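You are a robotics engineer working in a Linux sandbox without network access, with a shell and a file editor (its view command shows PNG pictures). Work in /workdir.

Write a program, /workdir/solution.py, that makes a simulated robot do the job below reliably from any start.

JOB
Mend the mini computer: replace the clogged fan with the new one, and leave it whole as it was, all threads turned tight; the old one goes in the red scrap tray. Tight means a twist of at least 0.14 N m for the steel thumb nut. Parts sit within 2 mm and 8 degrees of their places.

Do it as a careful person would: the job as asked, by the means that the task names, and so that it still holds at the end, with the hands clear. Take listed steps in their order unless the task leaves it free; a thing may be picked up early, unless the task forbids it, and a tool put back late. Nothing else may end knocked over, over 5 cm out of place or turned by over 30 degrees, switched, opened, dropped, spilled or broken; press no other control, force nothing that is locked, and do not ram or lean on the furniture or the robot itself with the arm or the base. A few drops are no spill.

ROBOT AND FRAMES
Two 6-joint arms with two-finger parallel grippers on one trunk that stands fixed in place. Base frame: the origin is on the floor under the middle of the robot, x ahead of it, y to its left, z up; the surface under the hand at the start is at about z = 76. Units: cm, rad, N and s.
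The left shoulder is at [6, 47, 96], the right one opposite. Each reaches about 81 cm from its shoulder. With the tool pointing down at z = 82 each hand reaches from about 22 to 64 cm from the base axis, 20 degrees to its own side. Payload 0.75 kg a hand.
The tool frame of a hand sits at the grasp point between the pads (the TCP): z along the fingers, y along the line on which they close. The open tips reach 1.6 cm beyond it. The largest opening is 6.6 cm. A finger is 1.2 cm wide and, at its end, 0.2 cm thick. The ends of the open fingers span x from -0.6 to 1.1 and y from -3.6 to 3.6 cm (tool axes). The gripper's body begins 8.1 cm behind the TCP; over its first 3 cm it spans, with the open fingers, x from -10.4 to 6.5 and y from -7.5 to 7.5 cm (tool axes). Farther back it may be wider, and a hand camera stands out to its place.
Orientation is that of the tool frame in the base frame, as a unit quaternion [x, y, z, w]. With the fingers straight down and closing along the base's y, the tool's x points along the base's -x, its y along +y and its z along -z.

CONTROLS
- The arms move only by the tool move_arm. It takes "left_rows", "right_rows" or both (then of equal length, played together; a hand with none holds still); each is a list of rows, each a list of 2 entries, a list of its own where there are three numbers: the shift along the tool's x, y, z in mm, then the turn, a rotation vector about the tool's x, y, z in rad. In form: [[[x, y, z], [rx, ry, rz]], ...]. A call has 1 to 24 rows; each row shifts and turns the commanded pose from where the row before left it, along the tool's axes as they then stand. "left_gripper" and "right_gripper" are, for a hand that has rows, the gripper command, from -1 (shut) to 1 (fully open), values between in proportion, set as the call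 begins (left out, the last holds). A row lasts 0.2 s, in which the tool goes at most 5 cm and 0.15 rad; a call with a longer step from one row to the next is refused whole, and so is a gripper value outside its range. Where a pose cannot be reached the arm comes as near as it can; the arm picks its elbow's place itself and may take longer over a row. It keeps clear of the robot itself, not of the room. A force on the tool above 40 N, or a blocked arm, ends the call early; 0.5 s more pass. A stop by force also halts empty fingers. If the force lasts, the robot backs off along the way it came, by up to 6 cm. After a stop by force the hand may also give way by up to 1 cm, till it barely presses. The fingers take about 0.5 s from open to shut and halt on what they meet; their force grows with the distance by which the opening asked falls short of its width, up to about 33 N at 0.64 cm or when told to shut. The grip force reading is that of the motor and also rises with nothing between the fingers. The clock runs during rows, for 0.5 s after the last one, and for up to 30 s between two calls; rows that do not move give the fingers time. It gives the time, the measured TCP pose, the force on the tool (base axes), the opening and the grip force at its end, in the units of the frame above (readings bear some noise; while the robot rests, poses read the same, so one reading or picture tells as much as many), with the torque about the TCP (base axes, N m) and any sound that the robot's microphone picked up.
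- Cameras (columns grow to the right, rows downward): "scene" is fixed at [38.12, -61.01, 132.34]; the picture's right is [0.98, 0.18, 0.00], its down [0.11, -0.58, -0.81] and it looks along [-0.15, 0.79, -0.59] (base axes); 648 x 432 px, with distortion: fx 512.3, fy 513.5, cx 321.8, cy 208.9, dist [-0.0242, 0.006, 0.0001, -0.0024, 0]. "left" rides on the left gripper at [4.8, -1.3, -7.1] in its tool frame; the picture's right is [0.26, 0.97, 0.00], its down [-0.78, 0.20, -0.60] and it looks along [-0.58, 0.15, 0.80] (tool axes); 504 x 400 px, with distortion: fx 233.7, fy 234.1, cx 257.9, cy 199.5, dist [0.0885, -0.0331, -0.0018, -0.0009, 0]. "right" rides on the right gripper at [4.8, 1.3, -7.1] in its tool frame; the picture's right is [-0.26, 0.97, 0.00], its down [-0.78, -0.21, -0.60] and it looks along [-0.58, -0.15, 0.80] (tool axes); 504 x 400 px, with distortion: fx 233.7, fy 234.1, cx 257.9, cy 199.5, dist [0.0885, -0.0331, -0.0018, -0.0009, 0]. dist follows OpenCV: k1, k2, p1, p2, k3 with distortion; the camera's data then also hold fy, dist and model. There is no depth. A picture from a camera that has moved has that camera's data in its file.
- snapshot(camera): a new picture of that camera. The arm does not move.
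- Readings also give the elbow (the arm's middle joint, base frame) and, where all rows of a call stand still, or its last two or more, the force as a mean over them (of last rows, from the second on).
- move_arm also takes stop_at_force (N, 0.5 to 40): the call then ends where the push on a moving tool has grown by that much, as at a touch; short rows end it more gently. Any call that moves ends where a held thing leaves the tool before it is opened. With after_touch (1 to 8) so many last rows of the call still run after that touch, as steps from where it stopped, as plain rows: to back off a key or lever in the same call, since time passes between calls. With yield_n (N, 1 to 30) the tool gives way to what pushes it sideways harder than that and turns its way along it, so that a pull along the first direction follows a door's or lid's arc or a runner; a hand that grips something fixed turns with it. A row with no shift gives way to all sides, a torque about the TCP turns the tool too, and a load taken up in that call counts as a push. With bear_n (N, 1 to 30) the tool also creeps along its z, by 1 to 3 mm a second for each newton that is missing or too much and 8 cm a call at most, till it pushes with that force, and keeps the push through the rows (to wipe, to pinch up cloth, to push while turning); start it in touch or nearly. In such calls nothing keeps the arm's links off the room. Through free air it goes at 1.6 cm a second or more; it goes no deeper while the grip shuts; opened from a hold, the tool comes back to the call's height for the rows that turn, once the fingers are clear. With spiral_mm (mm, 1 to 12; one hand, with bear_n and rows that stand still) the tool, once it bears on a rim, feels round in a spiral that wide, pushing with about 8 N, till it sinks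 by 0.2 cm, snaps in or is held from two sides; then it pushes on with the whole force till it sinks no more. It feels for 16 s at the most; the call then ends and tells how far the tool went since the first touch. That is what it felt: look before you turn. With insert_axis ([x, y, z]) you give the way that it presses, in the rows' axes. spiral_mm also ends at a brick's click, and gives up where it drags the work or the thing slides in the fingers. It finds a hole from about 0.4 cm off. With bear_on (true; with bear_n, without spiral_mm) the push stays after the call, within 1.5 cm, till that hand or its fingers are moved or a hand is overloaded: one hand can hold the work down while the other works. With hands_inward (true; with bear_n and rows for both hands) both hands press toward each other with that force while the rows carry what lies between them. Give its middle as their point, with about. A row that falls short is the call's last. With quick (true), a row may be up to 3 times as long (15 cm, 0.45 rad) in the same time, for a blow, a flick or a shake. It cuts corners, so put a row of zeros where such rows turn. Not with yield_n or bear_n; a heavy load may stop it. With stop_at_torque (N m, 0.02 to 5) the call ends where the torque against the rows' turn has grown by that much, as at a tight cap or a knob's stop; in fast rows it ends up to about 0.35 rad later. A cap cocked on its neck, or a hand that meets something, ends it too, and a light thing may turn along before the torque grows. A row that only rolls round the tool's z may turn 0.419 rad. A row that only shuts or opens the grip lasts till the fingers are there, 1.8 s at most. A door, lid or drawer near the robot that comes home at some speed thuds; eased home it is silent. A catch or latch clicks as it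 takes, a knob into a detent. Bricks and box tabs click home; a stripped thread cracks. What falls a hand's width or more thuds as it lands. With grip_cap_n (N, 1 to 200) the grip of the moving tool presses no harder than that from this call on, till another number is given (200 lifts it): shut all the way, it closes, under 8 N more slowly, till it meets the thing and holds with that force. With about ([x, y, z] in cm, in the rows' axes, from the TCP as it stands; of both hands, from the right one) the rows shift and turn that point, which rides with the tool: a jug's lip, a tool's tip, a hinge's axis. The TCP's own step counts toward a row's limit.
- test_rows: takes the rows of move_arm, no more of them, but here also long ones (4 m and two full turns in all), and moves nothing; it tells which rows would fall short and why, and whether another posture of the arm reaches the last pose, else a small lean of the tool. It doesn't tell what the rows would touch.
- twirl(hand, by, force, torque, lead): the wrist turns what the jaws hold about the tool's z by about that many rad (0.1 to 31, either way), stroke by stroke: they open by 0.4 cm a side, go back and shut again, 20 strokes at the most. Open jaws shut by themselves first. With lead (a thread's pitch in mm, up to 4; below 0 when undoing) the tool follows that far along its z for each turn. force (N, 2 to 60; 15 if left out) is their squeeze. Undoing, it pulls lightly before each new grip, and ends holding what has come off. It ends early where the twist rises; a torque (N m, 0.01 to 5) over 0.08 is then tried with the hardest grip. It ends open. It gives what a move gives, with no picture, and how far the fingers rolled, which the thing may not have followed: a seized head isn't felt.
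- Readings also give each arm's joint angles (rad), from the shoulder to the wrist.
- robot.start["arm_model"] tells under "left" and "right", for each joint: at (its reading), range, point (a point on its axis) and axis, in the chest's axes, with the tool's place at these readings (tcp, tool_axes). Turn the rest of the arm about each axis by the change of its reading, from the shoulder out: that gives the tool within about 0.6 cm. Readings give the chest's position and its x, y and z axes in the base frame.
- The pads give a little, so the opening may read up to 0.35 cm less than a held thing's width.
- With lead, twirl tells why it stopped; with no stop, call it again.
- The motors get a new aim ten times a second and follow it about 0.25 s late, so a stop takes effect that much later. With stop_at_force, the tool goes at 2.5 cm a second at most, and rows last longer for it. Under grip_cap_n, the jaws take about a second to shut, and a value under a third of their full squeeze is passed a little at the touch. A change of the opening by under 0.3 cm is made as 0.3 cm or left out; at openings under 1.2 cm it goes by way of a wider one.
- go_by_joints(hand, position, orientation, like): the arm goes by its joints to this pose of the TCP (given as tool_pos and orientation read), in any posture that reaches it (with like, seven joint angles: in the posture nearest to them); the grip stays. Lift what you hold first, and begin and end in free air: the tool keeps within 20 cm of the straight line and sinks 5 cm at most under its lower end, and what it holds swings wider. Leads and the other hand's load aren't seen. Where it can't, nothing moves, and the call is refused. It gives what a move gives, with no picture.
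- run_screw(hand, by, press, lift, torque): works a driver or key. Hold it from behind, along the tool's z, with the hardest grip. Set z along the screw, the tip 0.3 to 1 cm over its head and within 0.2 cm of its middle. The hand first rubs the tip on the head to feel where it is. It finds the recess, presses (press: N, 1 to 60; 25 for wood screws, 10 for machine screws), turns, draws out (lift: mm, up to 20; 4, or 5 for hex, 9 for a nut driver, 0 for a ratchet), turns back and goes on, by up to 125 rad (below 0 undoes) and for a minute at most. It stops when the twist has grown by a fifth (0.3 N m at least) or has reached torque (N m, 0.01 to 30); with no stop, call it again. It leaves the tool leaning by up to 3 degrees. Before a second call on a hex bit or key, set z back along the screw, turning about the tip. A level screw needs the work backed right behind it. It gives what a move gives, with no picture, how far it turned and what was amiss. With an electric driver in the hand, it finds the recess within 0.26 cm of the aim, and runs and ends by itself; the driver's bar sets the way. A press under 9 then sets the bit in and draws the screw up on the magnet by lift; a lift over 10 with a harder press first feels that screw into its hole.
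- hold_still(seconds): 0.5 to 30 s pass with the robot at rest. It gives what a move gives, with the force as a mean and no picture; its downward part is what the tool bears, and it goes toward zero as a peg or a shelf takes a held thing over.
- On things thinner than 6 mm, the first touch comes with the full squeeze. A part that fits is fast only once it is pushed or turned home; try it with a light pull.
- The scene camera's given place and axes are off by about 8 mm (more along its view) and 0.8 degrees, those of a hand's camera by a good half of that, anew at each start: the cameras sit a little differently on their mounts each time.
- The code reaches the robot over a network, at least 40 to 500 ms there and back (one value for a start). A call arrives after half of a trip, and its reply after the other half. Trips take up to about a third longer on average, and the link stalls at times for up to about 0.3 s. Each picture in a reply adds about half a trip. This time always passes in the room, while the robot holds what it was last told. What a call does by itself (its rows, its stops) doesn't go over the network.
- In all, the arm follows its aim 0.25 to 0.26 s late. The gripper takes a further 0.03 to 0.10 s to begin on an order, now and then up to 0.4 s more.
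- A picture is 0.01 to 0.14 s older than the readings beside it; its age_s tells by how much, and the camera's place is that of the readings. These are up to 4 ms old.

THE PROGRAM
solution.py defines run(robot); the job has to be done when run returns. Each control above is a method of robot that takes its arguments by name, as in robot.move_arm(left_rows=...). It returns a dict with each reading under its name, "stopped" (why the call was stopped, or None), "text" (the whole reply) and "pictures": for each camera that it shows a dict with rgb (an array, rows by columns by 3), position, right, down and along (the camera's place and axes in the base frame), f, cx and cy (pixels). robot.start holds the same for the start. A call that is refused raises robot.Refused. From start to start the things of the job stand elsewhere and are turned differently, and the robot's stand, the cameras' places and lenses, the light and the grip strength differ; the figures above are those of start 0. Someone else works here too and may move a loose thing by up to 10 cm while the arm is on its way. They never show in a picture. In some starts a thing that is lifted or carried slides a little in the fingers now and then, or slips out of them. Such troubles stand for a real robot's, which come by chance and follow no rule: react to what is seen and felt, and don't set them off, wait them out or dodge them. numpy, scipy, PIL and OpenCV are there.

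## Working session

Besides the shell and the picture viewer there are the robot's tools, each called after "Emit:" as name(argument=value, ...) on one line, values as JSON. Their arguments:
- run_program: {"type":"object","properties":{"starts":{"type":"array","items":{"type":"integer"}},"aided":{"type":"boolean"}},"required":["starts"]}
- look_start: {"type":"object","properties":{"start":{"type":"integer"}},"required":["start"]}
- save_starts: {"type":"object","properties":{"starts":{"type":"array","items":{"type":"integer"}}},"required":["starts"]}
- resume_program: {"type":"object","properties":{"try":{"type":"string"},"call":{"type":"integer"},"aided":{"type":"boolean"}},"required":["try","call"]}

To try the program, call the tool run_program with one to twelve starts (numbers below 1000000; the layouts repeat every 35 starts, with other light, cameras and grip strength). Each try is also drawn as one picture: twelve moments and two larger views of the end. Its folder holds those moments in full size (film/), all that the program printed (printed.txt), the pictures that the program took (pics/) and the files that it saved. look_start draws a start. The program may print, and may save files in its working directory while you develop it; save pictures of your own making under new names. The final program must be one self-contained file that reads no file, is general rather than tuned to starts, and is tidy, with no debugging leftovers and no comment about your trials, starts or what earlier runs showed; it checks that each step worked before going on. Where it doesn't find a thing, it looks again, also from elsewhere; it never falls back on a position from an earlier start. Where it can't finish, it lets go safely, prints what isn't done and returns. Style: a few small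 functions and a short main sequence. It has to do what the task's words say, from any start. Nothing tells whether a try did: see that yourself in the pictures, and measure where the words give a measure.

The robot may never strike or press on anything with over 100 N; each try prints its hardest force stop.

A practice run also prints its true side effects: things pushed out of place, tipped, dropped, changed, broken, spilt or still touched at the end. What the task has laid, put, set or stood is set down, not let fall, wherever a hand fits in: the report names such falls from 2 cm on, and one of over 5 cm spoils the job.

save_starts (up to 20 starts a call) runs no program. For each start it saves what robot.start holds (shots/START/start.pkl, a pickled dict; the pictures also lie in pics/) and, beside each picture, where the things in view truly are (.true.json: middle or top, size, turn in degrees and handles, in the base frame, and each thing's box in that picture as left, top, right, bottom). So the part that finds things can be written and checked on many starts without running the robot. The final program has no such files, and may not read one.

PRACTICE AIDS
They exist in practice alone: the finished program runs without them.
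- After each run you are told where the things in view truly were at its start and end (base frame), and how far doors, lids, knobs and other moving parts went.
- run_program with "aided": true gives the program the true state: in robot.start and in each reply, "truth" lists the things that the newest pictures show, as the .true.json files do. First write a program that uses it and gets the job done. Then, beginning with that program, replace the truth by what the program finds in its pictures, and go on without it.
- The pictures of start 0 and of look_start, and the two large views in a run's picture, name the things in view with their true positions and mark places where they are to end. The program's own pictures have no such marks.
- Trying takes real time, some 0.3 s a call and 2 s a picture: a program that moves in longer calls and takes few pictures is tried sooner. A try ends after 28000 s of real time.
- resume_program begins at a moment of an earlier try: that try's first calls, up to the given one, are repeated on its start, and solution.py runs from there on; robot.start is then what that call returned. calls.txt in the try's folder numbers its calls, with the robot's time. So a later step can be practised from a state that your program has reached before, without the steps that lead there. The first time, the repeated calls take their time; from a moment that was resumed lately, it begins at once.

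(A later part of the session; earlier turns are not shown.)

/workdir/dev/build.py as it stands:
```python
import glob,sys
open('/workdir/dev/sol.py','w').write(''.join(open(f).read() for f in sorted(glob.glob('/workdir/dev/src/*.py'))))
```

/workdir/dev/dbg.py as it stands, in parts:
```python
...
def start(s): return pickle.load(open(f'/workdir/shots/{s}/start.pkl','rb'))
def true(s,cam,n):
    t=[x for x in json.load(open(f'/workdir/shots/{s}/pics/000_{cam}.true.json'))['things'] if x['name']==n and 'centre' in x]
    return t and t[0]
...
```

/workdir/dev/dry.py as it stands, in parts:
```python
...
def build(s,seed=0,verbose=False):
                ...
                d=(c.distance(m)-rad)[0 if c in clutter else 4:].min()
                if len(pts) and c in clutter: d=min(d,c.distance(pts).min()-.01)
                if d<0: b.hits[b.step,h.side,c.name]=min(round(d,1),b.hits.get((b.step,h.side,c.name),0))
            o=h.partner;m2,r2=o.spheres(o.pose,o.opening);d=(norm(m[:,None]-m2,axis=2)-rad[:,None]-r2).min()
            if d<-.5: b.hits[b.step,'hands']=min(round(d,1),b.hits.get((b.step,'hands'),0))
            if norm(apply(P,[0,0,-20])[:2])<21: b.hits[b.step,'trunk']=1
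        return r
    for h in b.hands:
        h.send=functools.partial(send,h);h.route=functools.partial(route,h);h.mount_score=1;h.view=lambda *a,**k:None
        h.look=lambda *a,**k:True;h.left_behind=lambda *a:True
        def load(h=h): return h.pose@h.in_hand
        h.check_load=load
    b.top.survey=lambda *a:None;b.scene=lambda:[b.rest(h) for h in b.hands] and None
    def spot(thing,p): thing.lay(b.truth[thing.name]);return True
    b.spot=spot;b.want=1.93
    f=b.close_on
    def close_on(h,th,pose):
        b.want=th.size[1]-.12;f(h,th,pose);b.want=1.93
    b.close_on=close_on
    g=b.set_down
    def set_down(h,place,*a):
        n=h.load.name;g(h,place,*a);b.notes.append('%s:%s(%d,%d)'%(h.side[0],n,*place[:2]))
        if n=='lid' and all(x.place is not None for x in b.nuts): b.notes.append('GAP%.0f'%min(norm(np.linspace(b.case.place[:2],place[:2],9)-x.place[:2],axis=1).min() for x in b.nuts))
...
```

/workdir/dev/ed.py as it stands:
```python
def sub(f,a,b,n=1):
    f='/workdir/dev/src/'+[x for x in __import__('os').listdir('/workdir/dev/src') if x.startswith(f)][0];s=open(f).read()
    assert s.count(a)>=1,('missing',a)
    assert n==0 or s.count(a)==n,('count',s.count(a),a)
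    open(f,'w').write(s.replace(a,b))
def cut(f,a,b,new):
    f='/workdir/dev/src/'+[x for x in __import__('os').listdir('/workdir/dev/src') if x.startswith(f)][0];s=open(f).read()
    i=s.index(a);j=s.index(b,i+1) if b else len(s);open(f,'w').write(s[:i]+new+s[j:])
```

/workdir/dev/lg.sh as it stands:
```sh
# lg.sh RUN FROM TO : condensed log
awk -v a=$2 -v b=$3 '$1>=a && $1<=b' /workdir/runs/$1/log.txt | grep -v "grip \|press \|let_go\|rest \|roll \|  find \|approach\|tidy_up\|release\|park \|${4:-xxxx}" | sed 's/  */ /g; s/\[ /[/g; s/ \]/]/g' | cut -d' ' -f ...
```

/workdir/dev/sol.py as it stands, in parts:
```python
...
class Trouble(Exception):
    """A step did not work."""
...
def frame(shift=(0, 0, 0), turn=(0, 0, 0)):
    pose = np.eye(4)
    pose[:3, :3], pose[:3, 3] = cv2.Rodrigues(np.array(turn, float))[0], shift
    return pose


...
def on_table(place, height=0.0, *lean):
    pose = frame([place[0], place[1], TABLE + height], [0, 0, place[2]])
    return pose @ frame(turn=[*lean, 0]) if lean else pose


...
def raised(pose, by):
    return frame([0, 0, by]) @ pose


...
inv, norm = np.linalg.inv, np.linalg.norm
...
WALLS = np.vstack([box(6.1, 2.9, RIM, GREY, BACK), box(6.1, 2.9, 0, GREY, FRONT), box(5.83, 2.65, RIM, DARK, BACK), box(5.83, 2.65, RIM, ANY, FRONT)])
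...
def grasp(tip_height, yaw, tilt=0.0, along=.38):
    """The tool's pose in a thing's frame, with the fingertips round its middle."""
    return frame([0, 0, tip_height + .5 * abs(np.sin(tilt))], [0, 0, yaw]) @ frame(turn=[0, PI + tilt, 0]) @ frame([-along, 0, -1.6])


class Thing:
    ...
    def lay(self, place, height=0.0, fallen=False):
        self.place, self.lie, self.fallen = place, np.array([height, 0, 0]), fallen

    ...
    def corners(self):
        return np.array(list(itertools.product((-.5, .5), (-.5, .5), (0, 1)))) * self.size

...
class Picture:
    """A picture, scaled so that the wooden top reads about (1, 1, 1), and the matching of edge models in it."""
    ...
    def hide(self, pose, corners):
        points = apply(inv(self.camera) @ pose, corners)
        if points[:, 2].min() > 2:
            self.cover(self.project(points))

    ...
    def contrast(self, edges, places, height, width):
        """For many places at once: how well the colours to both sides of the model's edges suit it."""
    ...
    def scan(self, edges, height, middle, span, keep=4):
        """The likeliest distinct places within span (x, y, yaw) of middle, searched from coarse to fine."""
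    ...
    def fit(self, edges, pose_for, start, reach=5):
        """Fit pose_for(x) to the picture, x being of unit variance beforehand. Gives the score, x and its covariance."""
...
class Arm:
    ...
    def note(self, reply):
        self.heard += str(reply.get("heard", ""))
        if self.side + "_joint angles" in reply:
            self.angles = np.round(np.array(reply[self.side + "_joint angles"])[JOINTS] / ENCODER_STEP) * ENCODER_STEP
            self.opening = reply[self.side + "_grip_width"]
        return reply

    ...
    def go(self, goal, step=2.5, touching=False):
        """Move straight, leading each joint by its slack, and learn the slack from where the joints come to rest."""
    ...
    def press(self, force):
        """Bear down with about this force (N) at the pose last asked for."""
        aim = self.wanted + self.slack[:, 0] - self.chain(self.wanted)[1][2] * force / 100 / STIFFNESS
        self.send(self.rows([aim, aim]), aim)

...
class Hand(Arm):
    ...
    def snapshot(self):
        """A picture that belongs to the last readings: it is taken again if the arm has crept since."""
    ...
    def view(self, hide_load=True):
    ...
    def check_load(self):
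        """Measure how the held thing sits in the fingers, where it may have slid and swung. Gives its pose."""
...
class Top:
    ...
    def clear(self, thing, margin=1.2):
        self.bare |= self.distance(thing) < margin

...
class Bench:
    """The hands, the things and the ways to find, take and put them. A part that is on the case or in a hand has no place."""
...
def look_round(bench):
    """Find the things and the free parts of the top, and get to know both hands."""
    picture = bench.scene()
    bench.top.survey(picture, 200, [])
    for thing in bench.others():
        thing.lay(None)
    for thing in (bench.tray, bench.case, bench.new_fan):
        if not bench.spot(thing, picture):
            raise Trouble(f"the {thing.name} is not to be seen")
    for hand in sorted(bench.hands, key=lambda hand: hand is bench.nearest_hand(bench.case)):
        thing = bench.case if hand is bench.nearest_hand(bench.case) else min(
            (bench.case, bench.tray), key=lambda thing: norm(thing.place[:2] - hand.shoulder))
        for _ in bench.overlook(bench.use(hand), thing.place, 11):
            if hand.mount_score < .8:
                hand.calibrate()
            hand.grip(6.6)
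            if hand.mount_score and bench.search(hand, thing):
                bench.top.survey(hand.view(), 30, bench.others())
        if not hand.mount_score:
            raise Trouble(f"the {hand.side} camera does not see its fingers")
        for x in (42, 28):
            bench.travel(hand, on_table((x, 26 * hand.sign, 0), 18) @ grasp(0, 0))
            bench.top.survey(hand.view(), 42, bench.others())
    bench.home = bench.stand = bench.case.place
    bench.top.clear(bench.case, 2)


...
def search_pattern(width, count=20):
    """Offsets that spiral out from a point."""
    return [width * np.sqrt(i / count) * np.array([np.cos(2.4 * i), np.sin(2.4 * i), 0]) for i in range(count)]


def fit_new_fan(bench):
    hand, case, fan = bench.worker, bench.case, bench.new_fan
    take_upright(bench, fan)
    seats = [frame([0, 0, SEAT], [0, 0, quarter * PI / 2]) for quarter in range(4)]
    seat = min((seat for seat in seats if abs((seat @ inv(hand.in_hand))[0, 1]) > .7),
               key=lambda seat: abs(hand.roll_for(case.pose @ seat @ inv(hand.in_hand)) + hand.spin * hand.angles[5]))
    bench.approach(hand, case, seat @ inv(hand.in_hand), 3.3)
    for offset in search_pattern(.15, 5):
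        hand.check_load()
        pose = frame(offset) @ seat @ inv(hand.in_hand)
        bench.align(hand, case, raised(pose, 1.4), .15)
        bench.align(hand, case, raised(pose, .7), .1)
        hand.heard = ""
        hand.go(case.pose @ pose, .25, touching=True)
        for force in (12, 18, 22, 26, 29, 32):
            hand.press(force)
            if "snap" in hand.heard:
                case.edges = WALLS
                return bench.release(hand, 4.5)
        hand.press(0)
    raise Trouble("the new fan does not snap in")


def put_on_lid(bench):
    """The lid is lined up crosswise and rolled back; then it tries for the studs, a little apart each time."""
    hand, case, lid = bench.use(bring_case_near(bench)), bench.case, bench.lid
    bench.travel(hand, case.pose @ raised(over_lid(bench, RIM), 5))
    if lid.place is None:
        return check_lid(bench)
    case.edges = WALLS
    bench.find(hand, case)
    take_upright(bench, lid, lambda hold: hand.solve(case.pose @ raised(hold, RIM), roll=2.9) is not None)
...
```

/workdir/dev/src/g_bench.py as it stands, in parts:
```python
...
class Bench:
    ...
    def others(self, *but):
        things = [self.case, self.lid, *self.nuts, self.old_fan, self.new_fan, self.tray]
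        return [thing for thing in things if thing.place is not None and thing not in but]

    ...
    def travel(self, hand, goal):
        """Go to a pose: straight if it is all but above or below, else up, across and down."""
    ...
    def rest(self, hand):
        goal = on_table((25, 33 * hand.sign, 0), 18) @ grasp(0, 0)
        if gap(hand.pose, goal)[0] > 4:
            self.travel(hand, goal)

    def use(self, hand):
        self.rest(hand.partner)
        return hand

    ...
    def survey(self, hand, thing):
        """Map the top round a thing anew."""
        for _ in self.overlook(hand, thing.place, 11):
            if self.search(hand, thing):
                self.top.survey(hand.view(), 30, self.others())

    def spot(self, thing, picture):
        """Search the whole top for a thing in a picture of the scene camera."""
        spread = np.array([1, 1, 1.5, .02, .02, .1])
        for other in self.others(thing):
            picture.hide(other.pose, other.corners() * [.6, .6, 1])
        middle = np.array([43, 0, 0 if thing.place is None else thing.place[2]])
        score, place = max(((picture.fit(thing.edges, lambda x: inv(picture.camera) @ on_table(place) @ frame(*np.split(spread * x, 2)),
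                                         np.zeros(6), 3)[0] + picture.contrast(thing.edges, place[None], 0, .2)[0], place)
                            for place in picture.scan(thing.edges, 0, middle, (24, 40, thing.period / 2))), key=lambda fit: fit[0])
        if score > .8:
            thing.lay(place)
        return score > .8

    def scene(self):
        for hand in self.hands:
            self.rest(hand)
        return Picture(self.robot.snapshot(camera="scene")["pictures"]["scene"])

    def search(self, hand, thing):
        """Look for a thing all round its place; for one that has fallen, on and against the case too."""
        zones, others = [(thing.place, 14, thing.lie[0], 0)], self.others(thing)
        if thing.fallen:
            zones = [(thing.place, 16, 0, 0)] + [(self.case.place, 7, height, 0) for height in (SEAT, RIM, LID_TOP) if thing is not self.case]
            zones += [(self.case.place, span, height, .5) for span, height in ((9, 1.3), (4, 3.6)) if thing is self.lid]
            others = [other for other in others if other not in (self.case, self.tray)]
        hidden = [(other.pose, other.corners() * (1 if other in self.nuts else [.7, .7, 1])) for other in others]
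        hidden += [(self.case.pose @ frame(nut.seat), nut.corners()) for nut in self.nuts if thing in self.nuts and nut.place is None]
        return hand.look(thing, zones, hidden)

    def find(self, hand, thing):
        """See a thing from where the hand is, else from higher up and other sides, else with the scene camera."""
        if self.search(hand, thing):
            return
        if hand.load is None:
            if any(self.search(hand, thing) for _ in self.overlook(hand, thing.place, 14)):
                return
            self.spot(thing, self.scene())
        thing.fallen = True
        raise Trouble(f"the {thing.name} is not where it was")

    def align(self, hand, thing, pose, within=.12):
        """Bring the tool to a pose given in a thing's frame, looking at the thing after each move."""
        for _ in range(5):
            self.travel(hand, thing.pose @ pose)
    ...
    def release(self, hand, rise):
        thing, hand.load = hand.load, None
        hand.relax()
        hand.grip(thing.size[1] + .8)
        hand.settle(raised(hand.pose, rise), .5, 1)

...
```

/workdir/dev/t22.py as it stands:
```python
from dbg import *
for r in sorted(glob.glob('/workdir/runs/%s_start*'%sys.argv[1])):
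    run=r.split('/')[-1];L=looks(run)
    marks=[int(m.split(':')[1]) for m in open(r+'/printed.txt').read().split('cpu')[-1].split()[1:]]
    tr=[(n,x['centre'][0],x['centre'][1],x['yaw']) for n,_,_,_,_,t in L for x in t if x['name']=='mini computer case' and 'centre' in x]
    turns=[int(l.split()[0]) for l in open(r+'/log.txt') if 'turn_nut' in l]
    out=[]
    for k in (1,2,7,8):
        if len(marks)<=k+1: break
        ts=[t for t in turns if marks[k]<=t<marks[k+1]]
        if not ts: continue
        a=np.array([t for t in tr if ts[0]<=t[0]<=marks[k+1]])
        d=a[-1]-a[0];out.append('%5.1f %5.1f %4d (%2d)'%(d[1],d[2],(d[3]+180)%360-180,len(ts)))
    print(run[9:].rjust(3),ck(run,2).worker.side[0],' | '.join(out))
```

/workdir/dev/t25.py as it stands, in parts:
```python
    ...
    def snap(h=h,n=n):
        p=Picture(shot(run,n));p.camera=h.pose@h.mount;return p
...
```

```bash
cd /workdir/dev; cat > t27.py <<'EOF'
from dbg import *
from multiprocessing import Pool
def spot(thing,picture):
    spread = np.array([1, 1, 1.5, .04, .04, .1])
    middle = np.array([43, 0, 0])
    return max(((picture.fit(thing.edges, lambda x: inv(picture.camera) @ on_table(place) @ frame(*np.split(spread * x, 2)),
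                                         np.zeros(6), 3)[0] + picture.contrast(thing.edges, place[None], 0, .2)[0], place)
                            for place in picture.scan(thing.edges, 0, middle, (24, 40, thing.period / 2))), key=lambda fit: fit[0])
def job(s):
    class R: start=start(s)
    b=Bench(R());out=[]
    for cam in ('scene','left','right'):
        sh=R.start['pictures'][cam]
        for t,n in ((b.tray,'red scrap tray'),(b.case,'mini computer case'),(b.new_fan,'new fan')):
            if cam=='scene': p=Picture(sh)
            else:
                h=b.hands[cam=='right'];h.snapshot=lambda:Picture(sh);p=h.view()
            x=true(s,'scene',n) or true(s,'left',n) or true(s,'right',n)
            if not x: continue
            sc,pl=spot(t,p);out.append((cam=='scene',t.name,norm(pl[:2]-x['centre'][:2])<5,sc,s))
    return out
with Pool(6) as P: R=sum(P.map(job,range(35)),[])
for sc in (True,False):
    for n in ('tray','case','new fan'):
        for ok in (True,False):
            print('scene' if sc else 'hand',n,ok,np.sort([r[3] for r in R if r[:3]==(sc,n,ok)])[::1 if ok else -1][:14],sum(r[:3]==(sc,n,ok) for r in R))
EOF
nproc; time python t27.py
```

```text
2
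scene tray True [1.01 1.15 1.19 1.19 1.21 1.21 1.26 1.26 1.26 1.27 1.29 1.29 1.29 1.3 ] 35
scene tray False [] 0
scene case True [0.99 1.22 1.34 1.38 1.39 1.41 1.43 1.44 1.44 1.46 1.47 1.48 1.49 1.49] 35
scene case False [] 0
scene new fan True [1.47 1.57 1.6  1.6  1.61 1.62 1.62 1.63 1.64 1.64 1.64 1.66 1.66 1.66] 35
scene new fan False [] 0
hand tray True [0.7  1.02 1.03 1.13 1.13 1.16 1.19 1.21 1.23 1.33 1.33 1.36 1.38 1.39] 43
hand tray False [1.09 0.95 0.93 0.87 0.84 0.8  0.78 0.75 0.72 0.7  0.69 0.68 0.67 0.66] 27
hand case True [0.43 0.62 0.63 0.69 0.8  0.86 0.87 1.05 1.05 1.1  1.17 1.17 1.19 1.22] 63
hand case False [1.   0.7  0.62 0.59 0.51 0.5  0.47] 7
hand new fan True [1.1  1.26 1.32 1.37 1.39 1.4  1.47 1.5  1.52 1.53 1.55 1.55 1.58 1.59] 51
hand new fan False [1.12 1.07 1.01 0.99 0.97 0.95 0.91 0.9  0.9  0.87 0.83 0.81 0.78 0.75] 19
real	7m23.527s
user	14m27.871s
sys	0m8.756s
```

```bash
cd /workdir/dev; python - <<'EOF'
from ed import *
cut('g','    def spot(self','    def search(self','''    def scene(self):
        for hand in self.hands:
            self.rest(hand)
        return Picture(self.robot.snapshot(camera="scene")["pictures"]["scene"])

    def views(self):
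        """Wide pictures of the top, first from the scene camera and then from each hand."""
        yield self.scene()
        for hand, x in itertools.product(self.hands, (31, 42)):
            self.travel(self.use(hand), on_table((x, 9 * hand.sign, 0), 18) @ grasp(0, 0))
            yield hand.view()

    def spot(self, thing):
        """Search the whole top for a thing, in one view after another till the match is clear. Tells whether there was any."""
        spread, best = np.array([1, 1, 1.5, .03, .03, .1]), .8
        for picture in self.views():
            for other in self.others(thing):
                picture.hide(other.pose, other.corners() * [.9, .9, 1])
            for place in picture.scan(thing.edges, 0, np.array([43, 0, 0]), (24, 40, thing.period / 2)):
                pose = inv(picture.camera) @ on_table(place)
                score = (picture.fit(thing.edges, lambda x: pose @ frame(*np.split(spread * x, 2)), np.zeros(6), 3)[0]
                         + picture.contrast(thing.edges, place[None], 0, .2)[0])
                if score > best:
                    best = score
                    thing.lay(place)
            if best > 1.2:
                break
        return best > .8

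''')
sub('g','''            self.spot(thing, self.scene())
''','''            if thing not in self.nuts:
                self.spot(thing)
''')
sub('g','else from higher up and other sides, else with the scene camera."""','else from higher up and other sides, else in wide views."""')
sub('h','''    picture = bench.scene()
    bench.top.survey(picture, 200, [])
''','''    bench.top.survey(bench.scene(), 200, [])
''')
sub('h','bench.spot(thing, picture)','bench.spot(thing)')
sub('d','''            self.opening = reply[self.side + "_grip_width"]
''','''            self.opening, self.push = reply[self.side + "_grip_width"], reply[self.side + "_ft_force"][2]
''')
cut('h','''    for offset in search_pattern(.15, 5):''','def put_on_lid','''    for offset in search_pattern(.15, 5):
        hand.check_load()
        pose = frame(offset) @ seat @ inv(hand.in_hand)
        bench.align(hand, case, raised(pose, 1.4), .15)
        bench.align(hand, case, raised(pose, .7), .1)
        if snap_in(hand, case.pose @ pose):
            case.edges = WALLS
            return bench.release(hand, 4.5)
    raise Trouble("the new fan does not snap in")


''')
sub('h','''def fit_new_fan(bench):''','''def snap_in(hand, pose):
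    """Press the held thing home, harder and harder. Tells whether it was heard to snap."""
    hand.heard = ""
    with contextlib.suppress(Trouble):
        hand.go(pose, .25, touching=True)
        for force in (12, 18, *range(22, 44, 3)):
            if hand.push < 26 and "snap" not in hand.heard:
                hand.press(force)
    hand.press(0)
    return "snap" in hand.heard


def fit_new_fan(bench):''')
EOF
python build.py; sed -i 's/def spot(thing,p): /def spot(thing): /' dry.py; sed -i 's/b.want=1.93$/b.want=1.93/; s/h.mount_score=1;/h.mount_score=1;h.push=0;/' dry.py; sed -n '/def spot/,/return best > .8/p' src/g_bench.py | head -5; grep -n "yaw\|place\[2\]" src/g_bench.py | head -20
```

```text
    def spot(self, thing):
        """Search the whole top for a thing, in one view after another till the match is clear. Tells whether there was any."""
        spread, best = np.array([1, 1, 1.5, .03, .03, .1]), .8
        for picture in self.views():
            for other in self.others(thing):
54:            yaw = np.arctan2(way[1], way[0]) + turn
55:            self.travel(hand, on_table((*middle, yaw), height) @ grasp(0, 0) @ frame([3, 0, 0]))
```

```bash
cd /workdir/dev; python - <<'EOF'
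from ed import *
sub('g','''        spread, best = np.array([1, 1, 1.5, .03, .03, .1]), .8
''','''        spread, best = np.array([1, 1, 1.5, .03, .03, .1]), .8
        middle = np.array([43, 0, 0 if thing.place is None else thing.place[2]])
''')
sub('g','np.array([43, 0, 0]), (24, 40','middle, (24, 40')
EOF
python build.py; sh lg.sh 055_start62 757 830 "look .* True s 0.[789]" 150 | head -40; grep -c hold /workdir/runs/055_start62/log.txt; grep -c "shift_case" /workdir/runs/055_start*/log.txt;  python t22.py 055 2>/dev/null
```

```text
757 === STEP 6 put_on_lid
757 bring_case_near 
758 find left case
760 hold {'seconds': 0.5}
760 look left case True s 0.63 n 202 [42.66 12.12 1.41] err [-0.34 -0.28 -0.] 0.6 tilt 0 tool [-0.34 0.19 9.26]
760 take_upright lid 
760 take left lid [-0.38 0. 1.76]
766 hold {'seconds': 0.5}
768 hold {'seconds': 0.5}
770 hold {'seconds': 0.5}
773 hold {'seconds': 0.5}
775 hold {'seconds': 0.5}
778 hold {'seconds': 0.5}
780 !! move_arm [] stopped in row 6 (left hand): the held thing left the tool; the commanded pose is now the measured one []
780 PRINT put on lid: stopped in row 6 (left hand): the held thing left the tool; the commanded pose is now the measured one
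783 recover lid
787 hold {'seconds': 0.5}
789 hold {'seconds': 0.5}
791 hold {'seconds': 0.5}
791 bring_case_near 
792 find left case
794 hold {'seconds': 0.5}
796 hold {'seconds': 0.5}
796 look left case True s 0.66 n 231 [42.83 12.2 1.42] err [-0.17 -0.2 -0.] 1.2 tilt 0 tool [-0.4 0.25 9.01]
796 take_upright lid 
796 take left lid [-0.38 0. 1.76]
801 hold {'seconds': 0.5}
804 hold {'seconds': 0.5}
806 hold {'seconds': 0.5}
808 hold {'seconds': 0.5}
811 hold {'seconds': 0.5}
813 hold {'seconds': 0.5}
816 hold {'seconds': 0.5}
818 hold {'seconds': 0.5}
820 !! move_arm [] stopped in row 5 (left hand): the held thing left the tool; the commanded pose is now the measured one []
820 PRINT put on lid: stopped in row 5 (left hand): the held thing left the tool; the commanded pose is now the measured one
823 recover lid
827 hold {'seconds': 0.5}
829 hold {'seconds': 0.5}
416
/workdir/runs/055_start36/log.txt:1
/workdir/runs/055_start37/log.txt:0
/workdir/runs/055_start38/log.txt:0
/workdir/runs/055_start39/log.txt:1
/workdir/runs/055_start40/log.txt:0
/workdir/runs/055_start41/log.txt:2
/workdir/runs/055_start51/log.txt:0
/workdir/runs/055_start53/log.txt:0
/workdir/runs/055_start60/log.txt:1
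/workdir/runs/055_start62/log.txt:1
/workdir/runs/055_start65/log.txt:0
/workdir/runs/055_start67/log.txt:1
 36 l   0.0   0.4    5 ( 8) |  -0.3   0.1    2 ( 8) |   0.4   0.5    2 (10) |  -0.5   0.3   -6 ( 8)
 37 l   0.0   0.5    3 ( 8) |   0.2   1.0   13 ( 8) |   0.1   1.1  -13 (10) |  -0.2   1.3    9 ( 8)
```

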